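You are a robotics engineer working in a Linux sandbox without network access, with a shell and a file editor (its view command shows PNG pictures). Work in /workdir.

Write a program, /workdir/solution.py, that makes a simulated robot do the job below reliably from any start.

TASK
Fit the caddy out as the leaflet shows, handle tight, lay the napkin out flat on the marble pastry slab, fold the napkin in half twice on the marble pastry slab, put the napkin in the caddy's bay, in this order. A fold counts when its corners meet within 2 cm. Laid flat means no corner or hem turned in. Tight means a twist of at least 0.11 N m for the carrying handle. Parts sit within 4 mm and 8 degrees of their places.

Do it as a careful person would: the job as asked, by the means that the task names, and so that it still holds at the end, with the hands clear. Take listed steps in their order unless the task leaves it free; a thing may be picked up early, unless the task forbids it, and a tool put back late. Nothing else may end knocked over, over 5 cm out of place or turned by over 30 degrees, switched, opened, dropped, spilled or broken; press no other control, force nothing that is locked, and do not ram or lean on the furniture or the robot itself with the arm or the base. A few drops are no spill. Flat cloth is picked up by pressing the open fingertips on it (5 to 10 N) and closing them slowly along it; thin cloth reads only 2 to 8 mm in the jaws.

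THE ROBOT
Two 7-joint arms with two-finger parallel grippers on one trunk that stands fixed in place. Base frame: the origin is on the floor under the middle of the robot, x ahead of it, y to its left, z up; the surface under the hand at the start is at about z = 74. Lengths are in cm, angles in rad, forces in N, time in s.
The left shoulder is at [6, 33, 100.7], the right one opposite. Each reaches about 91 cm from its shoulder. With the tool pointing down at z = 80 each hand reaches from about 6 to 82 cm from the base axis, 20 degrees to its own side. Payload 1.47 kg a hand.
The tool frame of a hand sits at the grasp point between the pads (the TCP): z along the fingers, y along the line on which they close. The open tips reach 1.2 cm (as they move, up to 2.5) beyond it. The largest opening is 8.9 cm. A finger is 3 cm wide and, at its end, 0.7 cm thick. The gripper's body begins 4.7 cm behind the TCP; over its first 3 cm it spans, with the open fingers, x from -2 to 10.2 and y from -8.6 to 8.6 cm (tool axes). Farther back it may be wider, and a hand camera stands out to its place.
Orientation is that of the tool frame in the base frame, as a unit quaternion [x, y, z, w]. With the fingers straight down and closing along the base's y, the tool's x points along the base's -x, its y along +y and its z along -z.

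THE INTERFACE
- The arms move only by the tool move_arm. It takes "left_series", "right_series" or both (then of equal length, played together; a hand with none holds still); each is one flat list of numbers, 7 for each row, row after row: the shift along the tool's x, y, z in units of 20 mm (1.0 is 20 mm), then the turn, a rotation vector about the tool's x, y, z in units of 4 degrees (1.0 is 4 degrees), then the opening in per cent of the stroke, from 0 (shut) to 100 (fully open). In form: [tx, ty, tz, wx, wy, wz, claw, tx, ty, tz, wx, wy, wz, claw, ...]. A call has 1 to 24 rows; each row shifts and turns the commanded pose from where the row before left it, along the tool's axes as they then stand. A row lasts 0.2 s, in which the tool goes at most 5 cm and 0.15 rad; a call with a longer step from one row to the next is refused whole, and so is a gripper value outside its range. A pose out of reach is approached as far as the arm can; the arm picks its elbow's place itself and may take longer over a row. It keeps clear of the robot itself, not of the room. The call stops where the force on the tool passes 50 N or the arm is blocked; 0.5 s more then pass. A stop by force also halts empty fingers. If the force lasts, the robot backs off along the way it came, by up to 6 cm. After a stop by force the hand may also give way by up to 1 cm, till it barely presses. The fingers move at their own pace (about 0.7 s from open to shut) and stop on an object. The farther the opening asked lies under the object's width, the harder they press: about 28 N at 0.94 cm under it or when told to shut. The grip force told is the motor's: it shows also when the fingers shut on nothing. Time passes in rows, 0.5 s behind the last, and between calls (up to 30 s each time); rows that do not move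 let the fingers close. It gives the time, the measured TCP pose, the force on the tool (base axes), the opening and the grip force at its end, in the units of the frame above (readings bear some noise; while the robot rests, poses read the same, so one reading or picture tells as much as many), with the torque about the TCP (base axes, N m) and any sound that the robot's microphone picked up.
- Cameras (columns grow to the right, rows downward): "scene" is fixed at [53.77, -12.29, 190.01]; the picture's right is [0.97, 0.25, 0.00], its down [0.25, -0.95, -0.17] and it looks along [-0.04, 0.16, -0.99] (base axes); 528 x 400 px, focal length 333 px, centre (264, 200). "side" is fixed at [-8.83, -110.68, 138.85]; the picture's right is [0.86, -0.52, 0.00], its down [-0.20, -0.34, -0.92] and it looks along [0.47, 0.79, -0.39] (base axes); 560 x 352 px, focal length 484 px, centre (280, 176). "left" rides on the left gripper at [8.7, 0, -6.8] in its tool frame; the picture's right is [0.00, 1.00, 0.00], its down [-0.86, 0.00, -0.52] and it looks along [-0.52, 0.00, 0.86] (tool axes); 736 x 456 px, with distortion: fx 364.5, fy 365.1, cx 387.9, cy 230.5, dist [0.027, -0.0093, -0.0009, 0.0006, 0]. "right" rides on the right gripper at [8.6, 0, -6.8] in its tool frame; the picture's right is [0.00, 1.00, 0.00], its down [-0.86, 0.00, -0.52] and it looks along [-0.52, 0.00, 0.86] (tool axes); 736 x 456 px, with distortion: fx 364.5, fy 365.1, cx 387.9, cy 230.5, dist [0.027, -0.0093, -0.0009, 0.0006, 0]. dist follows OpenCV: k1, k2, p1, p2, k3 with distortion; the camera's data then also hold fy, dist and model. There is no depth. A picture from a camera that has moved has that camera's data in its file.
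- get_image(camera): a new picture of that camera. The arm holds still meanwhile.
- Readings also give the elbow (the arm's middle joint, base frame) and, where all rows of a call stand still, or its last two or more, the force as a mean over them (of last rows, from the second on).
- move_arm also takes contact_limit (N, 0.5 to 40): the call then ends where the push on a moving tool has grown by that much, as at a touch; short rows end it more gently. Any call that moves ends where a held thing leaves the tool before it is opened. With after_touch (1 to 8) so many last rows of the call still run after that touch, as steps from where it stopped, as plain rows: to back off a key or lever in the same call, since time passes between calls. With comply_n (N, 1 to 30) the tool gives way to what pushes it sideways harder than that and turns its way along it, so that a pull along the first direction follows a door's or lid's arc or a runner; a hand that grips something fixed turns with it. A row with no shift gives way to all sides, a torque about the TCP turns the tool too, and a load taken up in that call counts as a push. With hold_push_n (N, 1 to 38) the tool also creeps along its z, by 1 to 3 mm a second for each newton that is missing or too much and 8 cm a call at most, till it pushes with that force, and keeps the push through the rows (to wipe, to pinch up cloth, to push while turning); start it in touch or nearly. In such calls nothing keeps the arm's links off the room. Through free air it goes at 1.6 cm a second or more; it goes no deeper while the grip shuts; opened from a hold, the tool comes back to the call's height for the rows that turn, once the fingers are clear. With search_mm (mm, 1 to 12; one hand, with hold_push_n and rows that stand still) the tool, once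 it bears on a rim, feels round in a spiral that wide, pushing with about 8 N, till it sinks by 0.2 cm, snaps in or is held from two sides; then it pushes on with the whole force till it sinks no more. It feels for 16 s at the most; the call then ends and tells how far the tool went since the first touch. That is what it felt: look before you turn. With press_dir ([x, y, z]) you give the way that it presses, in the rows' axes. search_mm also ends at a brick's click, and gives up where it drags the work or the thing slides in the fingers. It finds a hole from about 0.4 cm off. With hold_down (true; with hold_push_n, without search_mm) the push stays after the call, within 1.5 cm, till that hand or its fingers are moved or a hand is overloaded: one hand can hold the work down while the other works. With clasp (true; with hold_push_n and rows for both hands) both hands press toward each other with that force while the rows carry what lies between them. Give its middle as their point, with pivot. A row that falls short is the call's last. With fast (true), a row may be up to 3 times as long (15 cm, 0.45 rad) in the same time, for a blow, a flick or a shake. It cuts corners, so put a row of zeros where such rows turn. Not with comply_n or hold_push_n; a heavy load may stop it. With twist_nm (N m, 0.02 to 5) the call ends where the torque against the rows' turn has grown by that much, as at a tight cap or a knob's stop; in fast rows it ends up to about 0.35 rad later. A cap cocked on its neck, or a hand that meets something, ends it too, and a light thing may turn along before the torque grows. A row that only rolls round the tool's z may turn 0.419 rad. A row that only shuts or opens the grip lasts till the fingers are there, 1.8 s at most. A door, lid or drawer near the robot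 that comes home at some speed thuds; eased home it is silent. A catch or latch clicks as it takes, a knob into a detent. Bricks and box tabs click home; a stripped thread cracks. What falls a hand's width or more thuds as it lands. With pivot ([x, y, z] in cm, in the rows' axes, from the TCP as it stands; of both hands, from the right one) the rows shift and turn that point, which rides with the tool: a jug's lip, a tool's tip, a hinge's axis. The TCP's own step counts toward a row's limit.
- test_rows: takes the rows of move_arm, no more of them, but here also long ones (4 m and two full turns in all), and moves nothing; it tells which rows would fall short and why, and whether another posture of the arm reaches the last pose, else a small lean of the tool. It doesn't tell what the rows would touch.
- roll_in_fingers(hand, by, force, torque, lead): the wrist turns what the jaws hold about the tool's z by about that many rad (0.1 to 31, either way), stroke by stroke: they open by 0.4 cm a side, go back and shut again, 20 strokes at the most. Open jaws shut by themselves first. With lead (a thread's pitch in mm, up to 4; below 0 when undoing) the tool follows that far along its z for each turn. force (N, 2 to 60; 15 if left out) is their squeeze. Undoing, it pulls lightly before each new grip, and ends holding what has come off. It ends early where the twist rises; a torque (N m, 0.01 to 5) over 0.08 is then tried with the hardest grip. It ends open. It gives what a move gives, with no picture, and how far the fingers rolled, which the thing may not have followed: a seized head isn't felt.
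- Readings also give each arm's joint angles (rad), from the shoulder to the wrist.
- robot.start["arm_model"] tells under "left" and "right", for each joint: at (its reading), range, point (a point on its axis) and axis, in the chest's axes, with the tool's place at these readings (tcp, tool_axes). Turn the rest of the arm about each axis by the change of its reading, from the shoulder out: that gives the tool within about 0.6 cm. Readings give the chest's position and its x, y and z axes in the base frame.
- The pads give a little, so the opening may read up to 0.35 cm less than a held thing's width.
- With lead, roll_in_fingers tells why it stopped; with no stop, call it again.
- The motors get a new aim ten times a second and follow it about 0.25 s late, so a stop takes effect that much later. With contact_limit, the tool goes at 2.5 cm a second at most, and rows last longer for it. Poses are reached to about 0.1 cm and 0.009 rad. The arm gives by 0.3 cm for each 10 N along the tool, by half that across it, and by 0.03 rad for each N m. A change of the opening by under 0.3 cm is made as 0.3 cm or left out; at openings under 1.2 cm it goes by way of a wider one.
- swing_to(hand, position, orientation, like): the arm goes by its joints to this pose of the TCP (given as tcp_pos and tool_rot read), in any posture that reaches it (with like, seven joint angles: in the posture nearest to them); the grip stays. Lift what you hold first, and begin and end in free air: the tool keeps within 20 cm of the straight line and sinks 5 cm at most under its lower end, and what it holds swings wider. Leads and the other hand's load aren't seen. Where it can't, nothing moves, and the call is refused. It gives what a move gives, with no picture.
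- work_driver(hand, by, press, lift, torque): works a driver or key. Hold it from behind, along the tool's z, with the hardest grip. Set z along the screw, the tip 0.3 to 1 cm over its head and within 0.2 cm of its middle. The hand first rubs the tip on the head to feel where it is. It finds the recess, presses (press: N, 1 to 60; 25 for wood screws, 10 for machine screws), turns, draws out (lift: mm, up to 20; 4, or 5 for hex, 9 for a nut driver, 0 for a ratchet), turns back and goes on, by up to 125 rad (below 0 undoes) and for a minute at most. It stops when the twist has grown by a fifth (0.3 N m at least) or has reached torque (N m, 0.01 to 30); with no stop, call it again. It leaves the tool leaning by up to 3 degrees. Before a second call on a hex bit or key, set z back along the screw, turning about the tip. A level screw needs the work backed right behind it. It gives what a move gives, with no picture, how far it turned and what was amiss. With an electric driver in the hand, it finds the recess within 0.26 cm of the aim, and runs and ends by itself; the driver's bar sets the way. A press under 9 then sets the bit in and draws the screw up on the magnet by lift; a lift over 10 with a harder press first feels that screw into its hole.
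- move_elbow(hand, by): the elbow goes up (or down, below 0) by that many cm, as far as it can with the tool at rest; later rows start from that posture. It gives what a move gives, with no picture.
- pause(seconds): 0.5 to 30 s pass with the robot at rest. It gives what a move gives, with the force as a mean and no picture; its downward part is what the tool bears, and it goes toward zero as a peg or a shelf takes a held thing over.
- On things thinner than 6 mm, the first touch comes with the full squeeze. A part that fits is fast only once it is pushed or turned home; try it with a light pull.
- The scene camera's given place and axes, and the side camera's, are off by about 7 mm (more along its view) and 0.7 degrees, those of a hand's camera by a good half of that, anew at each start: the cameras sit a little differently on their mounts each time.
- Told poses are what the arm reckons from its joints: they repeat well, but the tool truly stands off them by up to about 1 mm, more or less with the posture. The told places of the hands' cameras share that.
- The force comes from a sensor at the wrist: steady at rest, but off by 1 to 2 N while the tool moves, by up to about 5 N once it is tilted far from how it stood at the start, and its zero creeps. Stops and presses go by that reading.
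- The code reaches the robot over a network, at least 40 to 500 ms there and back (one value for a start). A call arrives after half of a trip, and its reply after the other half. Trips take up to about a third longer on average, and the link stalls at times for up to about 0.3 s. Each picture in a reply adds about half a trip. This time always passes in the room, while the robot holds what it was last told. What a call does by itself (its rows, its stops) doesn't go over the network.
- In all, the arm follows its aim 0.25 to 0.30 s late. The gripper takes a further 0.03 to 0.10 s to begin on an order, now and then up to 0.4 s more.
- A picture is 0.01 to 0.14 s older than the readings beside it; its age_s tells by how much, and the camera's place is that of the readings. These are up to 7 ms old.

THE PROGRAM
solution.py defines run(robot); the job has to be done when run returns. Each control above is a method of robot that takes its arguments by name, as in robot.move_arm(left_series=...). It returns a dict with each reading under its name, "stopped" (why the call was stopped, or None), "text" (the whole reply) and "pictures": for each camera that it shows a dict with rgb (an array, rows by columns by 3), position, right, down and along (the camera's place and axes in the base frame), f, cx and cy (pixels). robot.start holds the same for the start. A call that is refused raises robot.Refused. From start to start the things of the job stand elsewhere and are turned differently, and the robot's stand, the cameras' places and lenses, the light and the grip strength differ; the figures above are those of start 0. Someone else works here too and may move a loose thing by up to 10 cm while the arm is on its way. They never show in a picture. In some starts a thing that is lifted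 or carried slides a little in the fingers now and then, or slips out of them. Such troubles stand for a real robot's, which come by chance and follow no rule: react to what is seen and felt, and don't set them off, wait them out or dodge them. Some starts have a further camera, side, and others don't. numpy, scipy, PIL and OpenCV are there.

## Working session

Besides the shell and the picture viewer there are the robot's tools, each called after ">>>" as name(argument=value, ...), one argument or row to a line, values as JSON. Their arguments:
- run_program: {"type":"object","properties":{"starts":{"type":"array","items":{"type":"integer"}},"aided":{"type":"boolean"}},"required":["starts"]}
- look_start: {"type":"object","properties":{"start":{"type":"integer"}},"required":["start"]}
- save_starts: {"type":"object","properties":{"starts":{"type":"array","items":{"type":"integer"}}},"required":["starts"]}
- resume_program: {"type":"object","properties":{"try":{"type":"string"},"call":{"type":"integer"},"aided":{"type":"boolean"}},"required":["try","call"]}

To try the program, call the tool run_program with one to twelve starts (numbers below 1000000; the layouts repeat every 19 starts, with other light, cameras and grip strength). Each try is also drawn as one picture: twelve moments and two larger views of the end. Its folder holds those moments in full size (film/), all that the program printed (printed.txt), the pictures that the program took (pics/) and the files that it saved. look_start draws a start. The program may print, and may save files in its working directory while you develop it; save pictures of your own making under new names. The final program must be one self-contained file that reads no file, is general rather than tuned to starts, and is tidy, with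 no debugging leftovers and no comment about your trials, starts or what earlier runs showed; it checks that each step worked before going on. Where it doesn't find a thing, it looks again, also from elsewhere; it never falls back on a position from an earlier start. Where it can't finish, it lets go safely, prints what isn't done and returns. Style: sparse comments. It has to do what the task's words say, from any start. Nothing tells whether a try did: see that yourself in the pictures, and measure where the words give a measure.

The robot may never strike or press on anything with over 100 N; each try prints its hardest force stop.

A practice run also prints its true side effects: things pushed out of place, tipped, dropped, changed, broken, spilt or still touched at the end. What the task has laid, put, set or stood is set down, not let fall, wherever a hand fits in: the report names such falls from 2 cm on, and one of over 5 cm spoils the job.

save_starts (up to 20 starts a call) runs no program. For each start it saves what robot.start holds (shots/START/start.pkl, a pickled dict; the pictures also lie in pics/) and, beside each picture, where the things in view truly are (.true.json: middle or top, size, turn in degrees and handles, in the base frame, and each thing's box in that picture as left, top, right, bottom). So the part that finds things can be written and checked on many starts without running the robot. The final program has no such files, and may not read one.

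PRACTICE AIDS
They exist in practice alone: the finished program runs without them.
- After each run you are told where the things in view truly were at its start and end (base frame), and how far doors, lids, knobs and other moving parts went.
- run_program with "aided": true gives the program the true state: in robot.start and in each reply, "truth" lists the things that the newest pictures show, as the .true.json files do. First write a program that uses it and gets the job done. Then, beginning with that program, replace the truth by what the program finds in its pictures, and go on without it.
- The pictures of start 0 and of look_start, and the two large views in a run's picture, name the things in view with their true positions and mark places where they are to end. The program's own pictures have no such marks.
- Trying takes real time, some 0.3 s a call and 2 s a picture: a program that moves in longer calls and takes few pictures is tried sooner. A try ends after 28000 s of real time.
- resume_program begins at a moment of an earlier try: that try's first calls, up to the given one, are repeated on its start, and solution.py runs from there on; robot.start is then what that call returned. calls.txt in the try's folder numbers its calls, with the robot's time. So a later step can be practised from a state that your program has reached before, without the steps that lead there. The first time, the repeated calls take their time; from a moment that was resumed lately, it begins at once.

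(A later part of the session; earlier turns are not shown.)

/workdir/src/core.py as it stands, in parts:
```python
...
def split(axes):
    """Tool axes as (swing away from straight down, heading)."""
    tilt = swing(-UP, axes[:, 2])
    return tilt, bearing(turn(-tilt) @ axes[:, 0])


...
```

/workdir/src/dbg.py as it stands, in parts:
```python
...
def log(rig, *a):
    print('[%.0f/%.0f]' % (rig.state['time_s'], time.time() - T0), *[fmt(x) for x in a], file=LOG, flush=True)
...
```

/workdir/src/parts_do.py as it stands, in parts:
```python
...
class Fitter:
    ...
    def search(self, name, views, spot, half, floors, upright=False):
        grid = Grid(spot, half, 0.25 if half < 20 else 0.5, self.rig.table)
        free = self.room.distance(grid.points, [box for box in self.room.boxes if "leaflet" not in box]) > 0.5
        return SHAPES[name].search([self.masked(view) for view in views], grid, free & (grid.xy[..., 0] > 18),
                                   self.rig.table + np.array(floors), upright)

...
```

```bash
cd /workdir; cat > sm.py <<'E'
import sys,glob,re
run=sys.argv[1]
for d in sorted(glob.glob(f'runs/{run}_start*'),key=lambda d:int(d.split('start')[1])):
    if len(sys.argv)>2 and d.split('start')[1] not in sys.argv[2:]: continue
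    print('==',d)
    cur=''
    for l in open(d+'/log.txt'):
        m=re.match(r'\[(\d+)/(\d+)\] (.*)',l)
        if not m: continue
        t=m.group(3)
        if t.startswith('LOOK'):
            n=t.split()[1]; op=re.search(r'open (\S+)',t).group(1); sz=re.search(r'size \[(.*?)\]',t).group(1); sd=re.search(r'side (\S+)',t).group(1); fl=re.search(r'flaws \[(.*?)\]',t).group(1)
            sz=sorted(float(x) for x in sz.split(','))
            cur+=f' => #{n} {op} {sz[0]:.1f}x{sz[1]:.1f} s{float(sd):.1f} f{max(float(x) for x in fl.split(",")):.1f}'
        elif t.startswith('STAGE'):
            print(cur,'S'+t.split()[1]); cur=''
        elif t.startswith('LAY'):
            cur+=t.split()[1]+('+' if 'sense 1' in t else '-')
        elif t.startswith('widths'):
            cur+=' '+'/'.join('%d'%round(100*float(x)) for x in t[8:-1].split(','))
        elif t.startswith('HALT'): cur+=' HALT'
        elif t.startswith('NO'): cur+=' NOPLAN '
    print(cur)
E
python sm.py 044 61 64 66 67 68 69 71 72; cat src/cloth_see.py
```

```text
== runs/044_start61
 => #10 0.27 13.7x21.1 s12.5 f2.5 S0
tip- 24 24 24 => #11 0.4 14.4x31.2 s12.8 f4.5 S0
part- 0/76 => #12 0.41 15.0x30.8 s12.9 f3.9 S0
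part+ 15/20 15/20 15/20 => #13 0.84 29.0x32.7 s26.7 f3.6 S0
hem+ 0/15 => #14 0.85 29.6x32.3 s27.9 f3.5 S0
hem+ 20/20 20/20 20/20 => #15 0.98 32.8x32.9 s31.9 f0.6 S1
fold- 60/0 => #16 0.96 32.4x32.7 s31.1 f1.0 S0
hem- 15/15 15/15 15/15 => #17 0.87 29.8x33.1 s28.9 f0.6 S0
hem+ 0/0 => #18 0.88 29.8x33.1 s29.1 f0.6 S0
hem- 80/69 20/15 20/15 => #19 1.0 32.9x33.2 s32.2 f1.1 S1
fold- 15/13 15/13 15/13 => #20 0.51 16.1x33.1 s14.7 f1.1 S2
fold- 48 43 43 => #21 0.26 16.1x16.4 s15.1 f1.0 S3
stow+ 20 => #22 0.26 16.1x16.4 s15.3 f1.2 S3
stow+ 52 20 => #23 0.2 14.5x14.6 s11.4 f2.2 S0
tip- 0 => #24 0.21 14.6x15.2 s11.6 f1.9 S0
tip+ 20 20 20 => #25 0.42 14.9x30.4 s12.9 f3.0 S0
tip- 24 24 24
== runs/044_start64
 => #10 0.28 15.2x21.0 s12.7 f2.2 S0
tip- 19 19 19 => #11 0.37 12.0x35.2 s5.1 f5.0 S0
part- 17/17 17/17 17/17 => #12 0.55 19.1x31.2 s14.0 f2.8 S0
part- 19/55 19/17 19/17 => #13 0.98 32.9x33.2 s30.4 f1.7 S0
hem+ 0/0 => #14 0.98 33.0x33.1 s30.5 f1.8 S0
hem+ 19/17 19/17 19/17 => #15 0.97 32.9x33.1 s30.0 f1.9 S0
hem+ 19/19 19/19 19/19 => #17 0.97 33.0x33.2 s30.5 f1.9 S0
hem+ 17/19 17/19 17/19 => #19 0.99 33.0x33.0 s29.9 f2.1 S0
hem+ 17/17 17/17 17/17 => #20 0.98 32.9x33.0 s30.2 f2.1 S0
hem+ 17/19 17/19 17/19 => #22 0.99 33.0x33.1 s29.8 f2.2 S0
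hem+ 17/113 17/113 17/0 => #23 0.38 17.9x24.2 s11.0 f7.1 S0
tip- 17 17 17 => #24 0.46 20.4x28.1 s5.6 f9.7 S0
tip+ 55 24 24 => #25 0.27 11.3x26.6 s5.6 f3.8 S0
tip- 108 19 19 => #26 0.35 11.5x36.4 s3.2 f5.0 S0
tip- 0 => #27 0.35 11.2x35.7 s2.8 f4.3 S0
tip- 19 19 19 => #28 0.35 14.3x27.8 s11.0 f3.5 S0
tip- 24 24 24
== runs/044_start66
 => #10 0.27 13.2x20.8 s13.2 f3.1 S0
tip+ 20 20 20 => #11 0.56 21.8x31.1 s15.7 f7.7 S0
part+ 48/76 16/20 16/20 => #12 0.67 23.0x32.7 s16.4 f4.5 S0
hem+ 20/0 => #13 0.68 23.7x32.2 s16.8 f5.2 S0
hem+ 20/24 20/24 20/24 => #15 0.98 32.9x32.9 s30.4 f2.4 S0
hem+ 20/16 20/12 20/12 => #17 0.98 32.9x32.9 s30.7 f2.4 S0
hem+ 20/52 20/16 20/16 => #19 0.97 32.8x33.1 s30.5 f2.4 S0
hem+ 20/16 20/16 20/16 => #21 0.99 33.0x33.1 s30.4 f2.4 S0
hem+ 68/64 20/16 20/16 => #23 0.99 33.0x33.1 s30.6 f2.4 S0
hem+ 20/80 20/16 20/16 => #24 0.98 33.0x33.2 s30.6 f2.5 S0
hem- 20/16 20/16 20/16 => #25 0.9 30.1x33.2 s29.2 f2.6 S0
hem+ 20/80 20/20 20/20 => #26 0.88 29.8x33.0 s29.2 f2.4 S0
hem- 0/76 => #27 0.88 29.8x32.9 s29.1 f2.4 S0
hem+ 20/20 20/20 20/20 => #28 0.88 29.7x32.9 s28.8 f2.5 S0
hem+ 16/20 16/16 16/16 => #29 0.88 29.8x33.1 s29.4 f2.4 S0
hem+ 20/72 20/0 => #30 0.79 28.7x31.1 s22.9 f3.4 S0
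tip- 12 8 8
== runs/044_start67
 => #10 0.27 14.9x19.6 s11.9 f2.3 S0
tip+ 19 19 19 => #11 0.57 19.4x34.8 s7.5 f4.6 S0
tip- 19 19 19 => #12 0.55 25.8x27.0 s16.2 f8.8 S0
part- 73/100 24/100 24/16 => #13 0.8 27.9x32.0 s22.6 f3.0 S0
hem+ 0/0 => #14 0.79 27.6x31.8 s23.4 f2.7 S0
hem- 19/0 => #15 0.81 28.1x32.2 s24.9 f2.4 S0
hem- 19/65 19/19 19/19 => #16 0.96 33.0x33.2 s30.4 f2.5 S0
hem+ 8/81 8/16 8/16 => #17 0.94 31.3x32.5 s30.4 f0.7 S0
hem- 76/68 0/16 => #18 0.92 30.4x32.5 s30.0 f1.4 S0
hem+ 19/19 19/19 19/19 => #19 0.98 32.4x32.7 s31.3 f1.1 S0
hem- 16/81 16/19 16/19 => #20 0.99 33.1x33.2 s31.8 f1.1 S1
fold- 0/8 => #21 0.97 32.1x33.1 s31.4 f0.9 S1
fold- 19/16 19/16 19/16 => #22 0.5 16.2x33.2 s15.6 f0.7 S2
fold- 51 49 49 => #23 0.26 16.3x16.6 s15.6 f0.4 S3
stow+ 0 => #24 0.26 16.3x16.4 s15.3 f0.5 S3
stow+ 0 => #25 0.26 16.3x16.4 s15.3 f0.6 S3
stow+ 0
== runs/044_start68
 => #10 0.26 13.8x20.2 s12.3 f3.1 S0
tip- 61 23 23 => #11 0.34 11.4x31.3 s8.8 f7.1 S0
hem+ 72/57 15/23 15/19 => #13 0.52 21.6x29.9 s4.7 f8.5 S0
part- 0/68 => #14 0.51 21.7x28.9 s3.9 f8.0 S0
part- 8/23 8/23 0/23 => #15 0.43 14.7x32.9 s6.8 f6.1 S0
hem+ 46/0 => #16 0.41 14.3x32.0 s5.6 f6.1 S0
tip- 19 19 19 => #17 0.42 15.2x33.6 s7.2 f5.9 S0
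tip- 19 19 19 => #18 0.49 21.0x29.0 s8.5 f8.1 S0
part- 11/72 11/23 8/19 => #19 0.86 29.6x32.0 s26.5 f2.7 S0
hem+ HALT => #20 0.86 29.7x32.0 s26.0 f2.8 S0
hem+ HALT => #21 0.86 29.7x32.0 s25.9 f2.8 S0
hem+ 15/0 => #22 0.86 29.3x32.2 s25.5 f2.1 S0
part- 0/61 => #23 0.83 29.0x29.8 s26.2 f3.1 S0
part+ 61/19 19/19 19/19 => #25 0.96 32.5x32.8 s30.0 f2.4 S0
hem+ 61/15 19/15 19/15 => #26 0.98 32.8x33.0 s31.2 f1.6 S0
hem+ 19/72 19/15 19/15 => #27 0.98 32.9x33.0 s31.2 f1.8 S0
hem+ 19/80 19/15 19/15
== runs/044_start69
 => #10 0.26 13.5x21.2 s12.2 f2.6 S0
tip+ 21 21 21 => #11 0.52 19.2x33.7 s8.1 f6.5 S0
part- 0/0 => #12 0.54 19.7x33.6 s7.0 f7.2 S0
part- 0/45 => #13 0.55 22.2x30.6 s13.6 f9.1 S0
part+ 0/21 => #14 0.55 24.6x28.5 s20.0 f6.9 S0
tip- 21 21 21 => #15 0.55 18.1x35.0 s10.7 f7.0 S0
tip+ 21 21 21 => #16 0.58 20.7x34.2 s16.4 f6.7 S0
tip+ 24 24 24 => #17 0.65 23.1x34.0 s15.2 f6.2 S0
part- 49/66 21/17 21/17 => #18 0.78 26.2x32.6 s23.1 f1.2 S0
hem+ 0/73 => #19 0.76 25.6x33.1 s23.8 f1.1 S0
hem- 21/17 21/10 21/10 => #20 0.98 33.0x33.1 s32.0 f1.5 S0
hem- 45/77 17/0 => #22 0.98 32.5x33.0 s30.9 f1.5 S0
hem+ 21/17 21/17 21/17 => #23 0.98 33.0x33.0 s31.2 f1.3 S0
hem+ 21/59 21/21 21/21 => #24 1.0 33.1x33.2 s31.5 f1.5 S0
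hem- HALT => #25 1.0 33.1x33.2 s31.5 f1.5 S0
hem+ 0/0 => #26 0.98 32.7x33.1 s31.3 f1.6 S0
hem- 21/0
== runs/044_start71
 => #10 0.28 15.5x19.8 s13.0 f3.2 S0
tip+ 21 21 21 => #12 0.4 11.2x37.1 s2.4 f5.5 S0
tip- 0 => #13 0.41 11.5x37.5 s4.8 f5.7 S0
tip- 16 16 16 => #14 0.33 13.6x28.5 s13.8 f6.2 S0
tip- 65 21 21 => #15 0.44 23.0x25.7 s9.1 f11.8 S0
tip- 127 120 120 => #17 0.45 15.5x34.2 s0.6 f7.2 S0
tip+ 21 21 21 => #18 0.43 14.8x36.1 s5.5 f6.7 S0
part- 16/21 16/21 16/21 => #19 0.72 26.7x29.9 s24.8 f3.2 S0
part- 21/81 21/21 21/21 => #20 0.7 24.7x31.3 s20.6 f2.9 S0
hem+ 0/21 => #21 0.71 24.5x31.7 s21.9 f3.5 S0
hem- 21/21 21/21 21/21 => #22 0.88 29.9x33.0 s29.0 f0.5 S0
hem- 0/0 => #23 0.89 29.7x33.1 s29.1 f0.7 S0
hem- 0/21 HALT => #24 0.9 29.7x33.0 s29.2 f0.7 S0
hem+ 16/0 => #25 0.88 29.8x32.9 s28.8 f0.9 S0
hem- 0/68 => #26 0.88 29.6x33.0 s28.2 f0.9 S0
hem- 60/21 21/21 21/21 => #27 0.98 32.8x33.1 s31.4 f1.1 S0
hem+ 16/0
== runs/044_start72
 => #10 0.27 14.0x21.3 s11.1 f3.0 S0
tip+ 84 0 => #11 0.28 14.2x21.5 s13.2 f2.3 S0
tip+ 80 32 29 => #12 0.32 10.6x34.9 s3.9 f3.5 S0
tip- 25 25 25 => #13 0.39 13.6x33.8 s9.9 f3.9 S0
tip- 80 29 29 => #14 0.37 11.4x35.5 s3.5 f3.7 S0
tip- 21 15 15 => #15 0.31 7.6x39.1 s4.5 f4.8 S0
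tip- 21 15 15 => #16 0.5 17.4x32.3 s9.7 f5.4 S0
hem- 21/68 21/21 21/15 => #17 0.88 29.8x32.3 s29.0 f0.9 S0
hem+ 25/15 25/15 25/15 => #19 0.97 32.8x32.9 s31.9 f0.8 S1
fold- 15/8 15/0 => #20 0.94 32.2x32.2 s31.1 f0.9 S0
hem+ 25/21 21/21 21/15 => #21 0.95 32.4x32.7 s30.6 f1.1 S0
hem+ 21/15 21/15 21/15 => #22 0.95 32.2x32.5 s30.5 f1.1 S0
hem- 21/15 21/15 21/15 => #23 0.97 32.4x32.9 s32.1 f1.0 S1
fold- HALT => #24 0.97 32.2x32.7 s31.6 f1.0 S1
fold- HALT => #26 0.97 32.3x32.7 s31.4 f1.1 S0
hem+ 21/80 21/25 21/25 => #27 0.98 32.9x33.0 s31.9 f1.0 S1
fold- HALT
# ---------------------------------------------------------------- seeing the napkin

SIDE = 33.0
PITCH = SIDE / 8
STRIPE = 0.75
CHECK = PITCH - STRIPE


def disc(radius):
    size = 2 * int(round(radius)) + 1
    return cv2.getStructuringElement(cv2.MORPH_ELLIPSE, (size, size))


def largest(mask):
    labels, _ = ndimage.label(mask)
    return ndimage.binary_fill_holes(labels == 1 + np.argmax(np.bincount(labels.ravel())[1:]))


class Hem:
    """A straight stretch of the napkin's own edge, with the cloth on its left."""

    def __init__(self, start, end):
        self.ends, self.length, self.way = np.array([start, end]), norm(end - start), unit(end - start)
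        self.inward = across(self.way)
        self.checks, self.corner = [], [0.0, 0.0]


class Cloth:
    """The napkin as pictures from above show it: outline, whole checks and hems."""

    def __init__(self, views, centre, z, slab):
        self.grid = grid = Grid(centre, 42, 0.125, z)
        self.rgb, self.seen = np.zeros(grid.shape + (3,), np.uint8), np.zeros(grid.shape, bool)
        for view in views:
            seen = view.sees(grid.points)
            self.rgb[seen], self.seen = view.sample(view.rgb, grid.points)[seen], self.seen | seen
        self.tone = greenness(self.rgb)
        sure = self.seen & (self.tone > 0.25)
        if sure.sum() * grid.step ** 2 < 30:
            raise Failed("the napkin is not in view")
        green = (self.seen & (self.tone > 0.33 * np.median(self.tone[sure]))).astype(np.uint8)
        green = cv2.morphologyEx(green, cv2.MORPH_OPEN, disc(1))
        self.mask = self._with_border(largest(cv2.morphologyEx(green, cv2.MORPH_CLOSE, disc(1.1 / grid.step))), slab)
        self.green = (green > 0) & self.mask
        self.area = self.mask.sum() * grid.step ** 2
        self.centre = grid.xy[self.mask].mean(0)
        self.cut = grid.xy[ndimage.binary_dilation(self.mask, iterations=8) & ~self.seen]
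        contour = max(cv2.findContours(self.mask.astype(np.uint8), cv2.RETR_EXTERNAL,
                                       cv2.CHAIN_APPROX_NONE)[0], key=len)
        self.outline = grid.place(contour[:, 0, ::-1])
        if cv2.contourArea(self.outline.astype(np.float32), oriented=True) < 0:
            self.outline = self.outline[::-1]
        self.checks = self._whole_checks()
        self.hems = self._hems()

    def _with_border(self, mask, slab):
        """Adds the pale stripes along the edge, which are yellower than the marble beside them."""
        logs = np.log(cv2.GaussianBlur(self.rgb.astype(np.float32), (0, 0), 1.0) + 4)
        tint, away = logs[..., 1] - logs[..., 2], ndimage.distance_transform_edt(~mask) * self.grid.step
        marble = self.seen & (slab.margin(self.grid.xy) > 0.5)
        ring = (marble & (away > 1.3) & (away < 3)).astype(np.float32)
        beside = cv2.GaussianBlur(tint * ring, (0, 0), 12) / (cv2.GaussianBlur(ring, (0, 0), 12) + 1e-6)
        pale = marble & (away < 1.1) & (tint > beside + 0.065)
        return largest(mask | cv2.morphologyEx((mask | pale).astype(np.uint8), cv2.MORPH_OPEN, disc(2)))

    @cached_property
    def shape(self):
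        """The rectangle that fits the outline best."""
        centre, size, angle = cv2.minAreaRect(self.outline.astype(np.float32))
        rect = Rect(centre, math.radians(angle), size)
        for _ in range(3):
            local = rect.local(self.outline)
            axis = np.argmin(rect.size / 2 - abs(local), 1)
            sides = [local[(axis == i) & (sign * local[:, i] > 0)] for i in (0, 1) for sign in (-1, 1)]
            if min(map(len, sides)) < 10:
                break
            spread = np.concatenate([(side - side.mean(0)) @ (1, 1j) * (1j if i < 2 else 1) for i, side in enumerate(sides)])
            low, high = np.reshape([np.median(side[:, i // 2]) for i, side in enumerate(sides)], (2, 2)).T
            rect = Rect(rect.world((low + high) / 2), rect.angle + np.angle((spread ** 2).sum()) / 2, high - low)
        return rect

    @cached_property
    def flaws(self):
        """How far the outline strays from its rectangle, and how far it stays from that one's corners."""
        return (float(abs(self.shape.margin(self.outline)).max()),
                float(np.linalg.norm(self.outline[:, None] - self.shape.corners(), axis=-1).min(0).max()))

    @cached_property
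    def sides(self):
        """The distances between the outline's corners."""
        local = self.shape.local(self.outline)
        corners = local[np.argmax(local @ np.array([(-1, 1, 1, -1), (-1, -1, 1, 1)]), 0)]
        return np.linalg.norm(corners - np.roll(corners, 1, 0), axis=1)

    def bite(self, point, reach=3.7):
        """The middle of the cloth that lies near a point of the outline."""
        cloth = self.grid.xy[self.mask]
        return cloth[np.linalg.norm(cloth - point, axis=1) < reach].mean(0)

    def covers(self, xy):
        return self.grid.read(self.mask, xy) > 0.5

    def _whole_checks(self):
        checks = []
        labels, _ = ndimage.label(self.green)
        for index, box in enumerate(ndimage.find_objects(labels), 1):
            xy = self.grid.xy[box][labels[box] == index]
            area = len(xy) * self.grid.step ** 2
            if not 0.72 * CHECK ** 2 < area < 1.3 * CHECK ** 2:
                continue
            centre = xy.mean(0)
            angle = (np.angle(np.sum(((xy - centre) @ [1, 1j]) ** 4)) + np.pi) / 4
            local = (xy - centre) @ np.array([ray(angle), across(ray(angle))]).T
            sides = np.ptp(local, axis=0)
            if area > 0.86 * sides.prod() and np.all(abs(sides - CHECK) < 0.65):
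                checks.append((centre, angle))
        return checks

    def _hems(self):
        hems = []
        probe = np.array([(out, side) for out in (1.5, 2.2, 2.9) for side in (-1.1, 0, 1.1)])
        for (centre, angle), quarter in itertools.product(self.checks, range(4)):
            out = ray(angle + quarter * np.pi / 2)
            edge = centre + out * CHECK / 2
            beyond = edge + probe @ np.array([out, across(out)])
            if self.covers(beyond).any() or self.grid.read(self.seen, beyond).min() < 0.5:
                continue
            found = Hem(*self._follow(self.outline[np.argmin(np.linalg.norm(self.outline - edge, axis=1))], across(out)))
            if abs(found.way @ out) > 0.13 or not -0.5 < (edge - found.ends[0]) @ found.inward < STRIPE + 0.5:
                continue
            for hem in hems:
                if np.linalg.norm(hem.ends - found.ends, axis=1).max() < 2.5:
                    break
            else:
                hems.append(hem := found)
            hem.checks.append(centre)
        for hem, other, end in itertools.product(hems, hems, (0, 1)):
            if abs(other.way @ hem.way) < 0.25 and norm(other.ends[1 - end] - hem.ends[end]) < 2.6:
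                reach = (other.ends[0] - hem.ends[0]) @ other.inward / (hem.way @ other.inward)
                gap = np.linalg.norm(self.outline - hem.ends[0] - reach * hem.way, axis=1).min()
                hem.corner[end] = 1.0 if gap < 0.55 else 0.5
        return [hem for hem in hems if len(hem.checks) > 1 or any(hem.corner)]

    def tips(self):
        """Jutting points of the outline as (likeness to a true corner, place, way out), best first."""
        steps = np.linalg.norm(np.diff(self.outline, axis=0, append=self.outline[:1]), axis=1)
        run = np.cumsum(steps) - steps

        def outline_at(offset):
            return np.stack([np.interp(run + offset, run, xy, period=steps.sum()) for xy in self.outline.T], -1)

        arms = [(outline_at(5.0 * side) - outline_at(0.5 * side)) @ [1, 1j] for side in (-1, 1)]
        bend = np.angle(-arms[1] / arms[0])
        slope = np.gradient(cv2.GaussianBlur(self.tone, (0, 0), 1.0))
        slope = (slope[0] + 1j * slope[1]) * ndimage.binary_erosion(self.mask, iterations=6)
        weave = slope ** 4 / (abs(slope) ** 2 + 1e-9)
        tips = []
        for i in np.flatnonzero((bend > 0.6) & (bend == ndimage.maximum_filter1d(bend, 41, mode="wrap"))):
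            out = np.angle(-sum(arm[i] / abs(arm[i]) for arm in arms))
            near = np.linalg.norm(self.grid.xy - self.outline[i], axis=-1) < 8.0
            grain = weave[near].sum() / (abs(weave[near]).sum() + 1e-9)
            square = np.mean([np.real(grain * np.conj(arm[i] / abs(arm[i])) ** 4) for arm in arms])
            tips.append((square - 0.6 * abs(bend[i] - np.pi / 2), self.outline[i], ray(out)))
        return sorted(tips, key=lambda tip: -tip[0])

    def vertices(self, tips):
        """The corners of the outline's hull as (likeness to a true corner, place)."""
        hull = cv2.approxPolyDP(cv2.convexHull(self.outline.astype(np.float32)), 1.0, True)[:, 0].astype(float)
        corners = [(hem.corner[end], hem.ends[end]) for hem in self.hems for end in (0, 1)]
        corners += [(0.5 * max(likeness, 0) + 0.5 * ramp(norm(place - self.centre), 16, 22), place) for likeness, place, _ in tips]
        return [(max([likeness for likeness, place in corners if norm(place - vertex) < 2.5], default=0), vertex) for vertex in hull]

    def _follow(self, point, way):
        """The ends of the straight run of the outline through a point."""
        count = len(self.outline)
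        middle = int(np.argmin(np.linalg.norm(self.outline - point, axis=1)))
        ring = np.roll(self.outline, count // 2 - middle, axis=0)
        for tolerance in (0.7, 0.9, 1.0):
            off = np.flatnonzero(abs((ring - point) @ across(way)) > tolerance)
            first = off[off < count // 2].max(initial=-1) + 1
            run = ring[first:off[off > count // 2].min(initial=count)]
            along = (run - point) @ way
            core = run[(along > along.min() + 0.8) & (along < along.max() - 0.8)]
            if len(core) > 20:
                point, fitted = core.mean(0), np.linalg.svd(core - core.mean(0), full_matrices=False)[2][0]
                way = fitted * np.sign(fitted @ way)
        along, off = (run - point) @ way, (run - point) @ across(way)
        ends = []
        for limit, sign in ((along.min(), 1), (along.max(), -1)):
            near = abs(along - limit - 2.0 * sign) < 1.0
            ends.append(point + limit * way + (np.median(off[near]) if near.any() else 0) * across(way))
        return ends
```

```bash
cd /workdir; cat src/room.py; cat src/dbg.py src/dbgc.py src/exp7.py; cat c10.py
```

```text
# ---------------------------------------------------------------- room for the hands

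# The hand behind its fingers as spheres (x, y, z, radius) in the tool's axes.
BODY = np.array([(0, 0, -6.7, 2.0), (0, 3.3, -6.7, 2.0), (0, -3.3, -6.7, 2.0), (0, 6.5, -6.8, 2.2),
                 (0, -6.5, -6.8, 2.2), (4.2, 0, -7.0, 2.3), (8.0, 1.6, -7.1, 2.5), (8.0, -1.6, -7.1, 2.5),
                 (6, 0, -12, 3.0), (0, 0, -12, 4.4), (0, 0, -18, 5.2), (0, 0, -25, 5.5)])
FOREARM, UPPER_ARM, LINKS = 35.1, 29.8, np.linspace(0, 1, 5)
ARM_RADII = np.concatenate([BODY[:, 3], np.full(len(LINKS), 6.0)])
WRIST_RANGE = 2.85
AMPLE = 3.0


def finger_shape(width):
    y, tip = width / 2, tip_length(width)
    one = np.array([(x, y + 0.38, tip - 0.4, 0.42) for x in (-1.1, 0, 1.1)]
                   + [(x, y + 0.6, tip - 1.7, 0.62) for x in (-0.9, 0.9)]
                   + [(x, y + 1.1, tip - 3.4, 1.1) for x in (-0.5, 0.5)] + [(0, y + 2.0, -3.4, 1.9)])
    return np.concatenate([one, one * (1, -1, 1, 1)])


SOLID_HAND = np.concatenate([finger_shape(width) for width in (STROKE, 6, 3, 0)])


class Room:
    """Boxes with rounded sides that the hands keep clear of, and ways between them."""

    def __init__(self, rig):
        self.rig, self.boxes = rig, {}

    def add(self, name, rect, top, radius=0.0):
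        self.boxes[name] = rect, top, radius

    def distance(self, points, skip=()):
        nearest = np.full(points.shape[:-1], 99.0)
        for name, (rect, top, radius) in self.boxes.items():
            if name not in skip:
                beside = np.linalg.norm(np.maximum(abs(rect.local(points)) - rect.size / 2, 0), axis=-1)
                nearest = np.minimum(nearest, np.hypot(np.maximum(beside - radius, 0), np.maximum(points[..., 2] - top, 0)))
        return nearest

    def arm(self, hand, positions, axes):
        body = positions[:, None] + BODY[:, :3] @ axes.transpose(0, 2, 1)
        back = self.rig.shoulder[hand] - body[:, -1]
        wrist = body[:, -1] + 7.6 * unit(back - axes[..., 2] * (back * axes[..., 2]).sum(1, keepdims=True))
        span = np.linalg.norm(self.rig.shoulder[hand] - wrist, axis=1, keepdims=True)
        way, along = (self.rig.shoulder[hand] - wrist) / span, (span ** 2 + FOREARM ** 2 - UPPER_ARM ** 2) / (2 * span)
        forearm = along * way + np.sqrt(np.maximum(FOREARM ** 2 - along ** 2, 0)) * unit(UP - way * way[:, 2:])
        return np.concatenate([body, wrist[:, None] + LINKS[:, None] * forearm[:, None]], 1)

    def margins(self, hand, positions, axes, front, skip=(), floor=None):
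        """The least room left in each pose by the arm and by the spheres at its front."""
        arm, ahead = self.arm(hand, positions, axes), positions[:, None] + front[:, :3] @ axes.transpose(0, 2, 1)
        room = [4 * self.rig.slack(hand, positions, axes),
                (self.distance(np.concatenate([arm, ahead], 1), skip) - np.append(ARM_RADII, front[:, 3])).min(1),
                (arm[..., 2] - ARM_RADII).min(1) - max(self.rig.table, floor or 0)]
        if floor:
            room.append((ahead[..., 2] - front[:, 3]).min(1) - floor + 0.4)
        return np.min(room, axis=0)

    def travel(self, hand, goal, front, floor, skip=(), grip=None, wanted=2.0):
        """Takes a hand to a pose by the lowest way that leaves the wanted room."""
        rig = self.rig
        start, ways = rig.pose(hand), []
        lowest = min((p + front[:, :3] @ axes.T)[:, 2].min() - p[2] for p, axes in (start, goal)) - front[:, 3].min()
        pose_at = rig.leg(hand, start, goal, rig.wrist(hand), 1)[1]
        aside = at(across(unit((goal[0] - start[0])[:2])), 0)
        options = lattice((0, 1.5, 3, 5, 8, 12, 17, 26), (0, -6, 6, -12, 12), (0.5, 1, 0))
        for lift, detour, turned in sorted(options, key=lambda option: abs(option) @ (1, 0.15, 0)):
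            first, last = (rig.in_reach(hand, at(p, max(p[2], floor + 0.7 - lowest + lift)), axes) for p, axes in (start, goal))
            middle = rig.in_reach(hand, (first[0] + last[0]) / 2 + detour * aside, pose_at(turned)[1])
            way = [first, (*middle, grip), last, goal]
            trace = rig.trace([{hand: stop} for stop in way], 1.5)[hand]
            positions, axes = (np.array(column) for column in list(zip(*trace))[:2])
            level = np.linalg.norm(positions[:, None, :2] - [start[0][:2], goal[0][:2]], axis=-1).min(1) > 1.0
            level |= np.array([min(norm(r - start[1]), norm(r - goal[1])) > 0.2 for r in axes])
            margin = self.margins(hand, positions, axes, front, skip)[level].min(initial=AMPLE)
            ways.append((margin - 0.002 * len(ways), way))
            if margin > wanted:
                break
        rig.go(hand, *max(ways, key=lambda way: way[0])[1])

    def reach(self, hand, goal, grip=None):
        self.travel(hand, goal, SOLID_HAND, self.rig.table + 9, grip=grip)

    def park(self, hand):
        """Takes a hand out of the way, after the other one if that blocks it."""
        rig, other = self.rig, HANDS[hand == "left"]
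        if norm(rig.pose(hand)[0] - rig.parked(hand)[0]) < 1:
            return
        for mover in (hand, other, hand):
            with suppress(Halted):
                self.reach(mover, rig.parked(mover), 100)
                if mover == hand:
                    return
        self.unwind(hand)

    def unwind(self, hand):
        """Parks a hand by the arm's joints, in the posture that the arm began with."""
        rig, (position, axes) = self.rig, self.rig.parked(hand)
        with suppress(Halted):
            rig.go(hand, rig.above(hand, 34))
        rig.call("swing_to", hand=hand, position=position.tolist(), like=rig.home[hand],
                 orientation=Rotation.from_matrix(axes).as_quat().tolist())

    def view(self, hand, spot, height, offset):
        try:
            self.reach(hand, self.rig.over(hand, spot, height, offset), 100)
        except Halted:
            self.park(hand)
            self.reach(hand, self.rig.over(hand, spot, height, offset), 100)
        return self.rig.look(hand)

    def postures(self, grips, leans, front, stiffness):
        """For hands given as (fingertips, heading, wrist) the best of their (lean, toward): score and axes."""
        options = []
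        for hand, (tips, heading, wrist) in grips.items():
            choices = np.array(leans(hand, tips, heading))
            axes = tool(heading, choices[:, 0], choices[:, 1])
            positions = tips - TIP * axes[..., 2]
            margin = np.minimum(self.margins(hand, positions, axes, front), min(AMPLE, 10 * (WRIST_RANGE - abs(wrist))))
            options.append((margin, choices[:, 0] ** 2 - choices[:, 0].min() ** 2, axes, self.arm(hand, positions, axes)))
        score, cost = options[0][:2]
        if len(options) == 2:
            (margin0, cost0, _, arm0), (margin1, cost1, _, arm1) = options
            apart = np.linalg.norm(arm0[:, None, :, None] - arm1[None, :, None], axis=-1)
            apart = (apart - ARM_RADII[:, None] - ARM_RADII).min((2, 3))
            score, cost = np.minimum(np.minimum.outer(margin0, margin1), apart - 1.0), np.add.outer(cost0, cost1)
        score = np.minimum(score, score / (1 + stiffness * cost))
        best = np.unravel_index(np.argmax(score - 2 * cost), score.shape)
        return float(score[best]), {hand: option[2][i] for hand, option, i in zip(grips, options, best)}


def calibrate(rig, hand, spot):
    """Finds how a camera sits on its mount, with bare marble behind the fingers."""
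    for heading in rig.outward(hand, spot) + np.array([0.0, 0.5]):
        views = []
        for height in (21, 14):
            position = at(spot + 0.25 * height * ray(heading), rig.table + height)
            rig.go(hand, (*rig.in_reach(hand, position, tool(heading, 0.4)), 100))
            views.append(rig.look(hand))
        rig.mount[hand] = fit_mount(views)
        if rig.mount[hand] is not None:
            return


def survey(rig, room):
    """Finds the slab, the leaflet and the table's height, and calibrates the cameras on the way."""
    for shift in ((0, 0), (10, 0), (0, 12), (0, -12)):
        spots = {hand: rig.shoulder[hand][:2] * (1, 0.75) + (43, 0) + shift for hand in HANDS}
        rig.move([{hand: rig.above(hand, 34, 100) for hand in HANDS},
                  {hand: rig.over(hand, spots[hand], 52, (-10, 0)) for hand in HANDS}])
        views = [rig.look(camera) for camera in ("left", "right", "scene")]
        slab, bare = find_slab(views, rig.table)
        if slab:
            break
    else:
        raise Failed("the marble slab was not found")
    rig.move([{hand: rig.over(hand, spots[hand] * (1, 0.6) + (27, 10), 44, (-36, spots[hand][1] / 2)) for hand in HANDS}])
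    views += [rig.look(hand) for hand in HANDS]
    rig.move([{hand: rig.parked(hand) for hand in HANDS}])
    for hand in HANDS:
        calibrate(rig, hand, bare)
        if hand == "right":
            rig.go(hand, (at(bare, rig.table + 5), tool(rig.outward(hand, bare))))
            if rig.go(hand, (at(bare, rig.table - 1), None), step=0.4, contact_limit=2):
                rig.call("pause", seconds=0.5)
                rig.table = rig.pose(hand)[0][2] - tip_length(rig.width(hand)) + 0.03 * rig.force(hand)[2]
        rig.go(hand, rig.above(hand, 16), rig.parked(hand))
    for view in views:
        view.correct(np.zeros(6) if rig.mount.get(view.hand) is None else rig.mount[view.hand])
    slab = refine_slab([view for view in views if view.hand], slab, rig.table)
    for view in views:
        white = marble_white(view, slab, rig.table)
        view.white = rig.white.setdefault(view.hand or "scene", np.array([215.0, 205, 190]) if white is None else white)
    leaflet = find_leaflet(views, slab, rig.table)
    log(rig, 'survey', slab.centre, slab.angle, rig.table, 'leaf', leaflet and (leaflet.centre, np.degrees(leaflet.angle)), find_leaflet.info, rig.mount, rig.white)
    if leaflet is None:
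        raise Failed("the leaflet was not found")
    for level in range(1, 5):
        room.add(f"leaflet {level}", Rect(leaflet.centre, leaflet.angle, (LEAFLET[0] * (1.25 - level / 4), LEAFLET[1])),
                 rig.table + LEAFLET_HEIGHT * level / 4, 0.3)
    return slab, views
import pickle, time, traceback
T0 = time.time(); LOG = open('log.txt', 'w')
def fmt(x):
    if isinstance(x, (np.ndarray, float, np.floating)): return np.round(x, 2).tolist()
    if isinstance(x, (tuple, list)): return [fmt(y) for y in x]
    if isinstance(x, dict): return {k: fmt(y) for k, y in x.items() if k not in ('box', 'size', 'name')}
    return x
def log(rig, *a):
    print('[%.0f/%.0f]' % (rig.state['time_s'], time.time() - T0), *[fmt(x) for x in a], file=LOG, flush=True)
TRUTH = {}
NPIC = [0]
def err(name, place):
    o = TRUTH.get({'handle': 'carrying handle', 'lid': 'mustard pot lid'}.get(name, name))
    return o and (place.along(SHAPES[name].height / 2) - o['centre'], o['tilt'])
def picture(self, camera):
    reply = self.robot.get_image(camera=camera)
    picture = reply["pictures"][camera]
    for o in reply.get('truth') or []: TRUTH[o['name']] = o
    args = (camera, self.pose(camera), self.width(camera)) if camera in HANDS else ()
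    NPIC[0] += 1
    pic = dict(picture); pic['rgb'] = cv2.imencode('.png', np.asarray(pic['rgb']))[1]
    pickle.dump(dict(picture=pic, args=args, mount=self.mount.get(camera), white=self.white.get(camera), table=self.table, truth=reply.get('truth'), time=self.state['time_s']), open('view_%03d_%s.pkl' % (NPIC[0], camera), 'wb'))
    return picture
Rig.picture = picture
_call = Rig.call
def call(self, name, **kw):
    try: return _call(self, name, **kw)
    finally:
        for line in self.state['text'].split('\n'):
            if 'out of reach' in line or 'sound' in line or 'clear of' in line or ('stop' in line and 'as was asked' not in line and 'so far' not in line): log(self, '  !', line[:200])
Rig.call = call
_look = Napkin.look
def look(self):
    TRUTH.pop('napkin', None)
    cloth = _look(self); n = TRUTH.get('napkin')
    extra = ()
    if n:
        q = np.array(n['own_corners']); d = sorted(norm(a - b) for a, b in itertools.combinations(q, 2))
        extra = 'open', n['lies_open'], 'top', n.get('top_z'), 'gaps', np.round(d, 1), 'z', q[:, 2]
    log(self.rig, 'LOOK', NPIC[0], *extra, 'area', cloth.area / SIDE ** 2, 'size', cloth.shape.size, 'side', cloth.sides.min(), 'flaws', cloth.flaws, 'cut', len(cloth.cut), 'hems', [(round(h.length), sum(h.corner)) for h in cloth.hems])
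    return cloth
Napkin.look = look
def log_plan(self, plan, options, t):
    if not plan: return log(self.rig, 'NO PLAN', [(round(w), h.kind) for w, h in options])
    hold, path, st = plan
    log(self.rig, 'LAY', hold.kind, hold.frame.centre, round(np.degrees(hold.frame.angle)), 2 * hold.points[0, 1], 'sense', hold.sense, list(st[0]), 'to', path[-1][0].centre - self.slab.centre, round(np.degrees(wrap(path[-1][0].angle + np.pi * (hold.sense < 0)))),
        'lean', [norm(split(r)[0]) for _, r in st[0].values()], [norm(split(r)[0]) for _, r in st[-1].values()], 'best', max((round(w), h.kind) for w, h in options), 'cpu', time.process_time() - t, 'tests', TESTS[:]); TESTS.clear()
TESTS = []
_possible = Rig.possible
def possible(self, stations):
    ok = _possible(self, stations); TESTS.append(ok and 1 or LAST[0]); return ok
Rig.possible = possible
LAST = ['']
def spy(robot):
    inner = robot.test_rows
    def test_rows(**k):
        try: r = inner(**k)
        except robot.Refused as e:
            print('test refused', e, file=LOG, flush=True); raise
        LAST[0] = r['text'].replace(' hand would fall short:', '').replace('the arm would meet', '')[:50]; return r
    robot.test_rows = test_rows
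def setup(robot):
    rig = Rig(robot); room = Room(rig)
    for o in robot.start.get('truth', []): TRUTH[o['name']] = o
    slab, views = survey(rig, room)
    fitter = Fitter(rig, room, slab, views)
    for name, shape in SHAPES.items():
        fitter.seated.add(name); fitter.note(name, fitter.seat(name))
        o = TRUTH.get({'handle': 'carrying handle', 'lid': 'mustard pot lid'}.get(name, name))
        if o: room.add('loose ' + name, Rect(o['centre'], 0), o['centre'][2] + shape.height / 2, shape.radius)
    return rig, room, slab, fitter

def run(robot):
    try:
        try: spy(robot)
        except Exception: pass
        rig, room, slab, fitter = setup(robot)
        Napkin(rig, room, slab, fitter.caddy).do()
    except Exception:
        print(traceback.format_exc(), file=LOG, flush=True)
from lv import *
import re
from tr import truth
ns=lib('core','survey','cloth_see'); globals().update(ns)
run=sys.argv[1]; N=int(sys.argv[2]); ims=[];lab=[]
for s in map(int,sys.argv[3:]):
    txt=open(f'runs/{run}_start{s}/log.txt').read(); parts=txt.split('LOOK ')[1:]; row=[]; slab=Rect(truth(s%19)['marble pastry slab']['top'],0,SLAB)
    for p in parts:
        k=int(p.split()[0]); m=re.search(r'LAY (\w+) \[(\S+), (\S+)\] (\S+) (\S+)',p); o=re.search(r'open (\S+)',p)
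        if m and 'pinch' not in p: continue
        vs=[load(f'runs/{run}_start{s}/view_{k:03d}_right.pkl',ns)]
        if os.path.exists(f:=f'runs/{run}_start{s}/view_{k-1:03d}_right.pkl') and vs[0].time-(w:=load(f,ns)).time<8: vs.insert(0,w)
        v=vs[-1]; c=Cloth(vs,v.truth['napkin']['centre'] if 'napkin' in v.truth else slab.centre,74.2,slab)
        if m:
            fr=Rect((float(m[2]),float(m[3])),np.radians(float(m[4])))
            for q in fr.world([(0,float(m[5])/2),(0,-float(m[5])/2)]): cv2.circle(c.rgb,tuple(int(round(t)) for t in c.grid.cell(q)[::-1]),9,(0,255,255),2)
        W=1800//N; row.append((cv2.resize(draw_cloth(c,v,crop=25,tips=False),(W,W),interpolation=cv2.INTER_AREA),f"{s} {o and o[1]} {m[1] if m else ''}{'' if 'laid' in p or not m else ' X'}"))
    while len(row)%N: row.append((row[-1][0]*0,''))
    ims+=[r[0] for r in row]; lab+=[r[1] for r in row]
mont(ims,N,'/tmp/a.png',lab)
```

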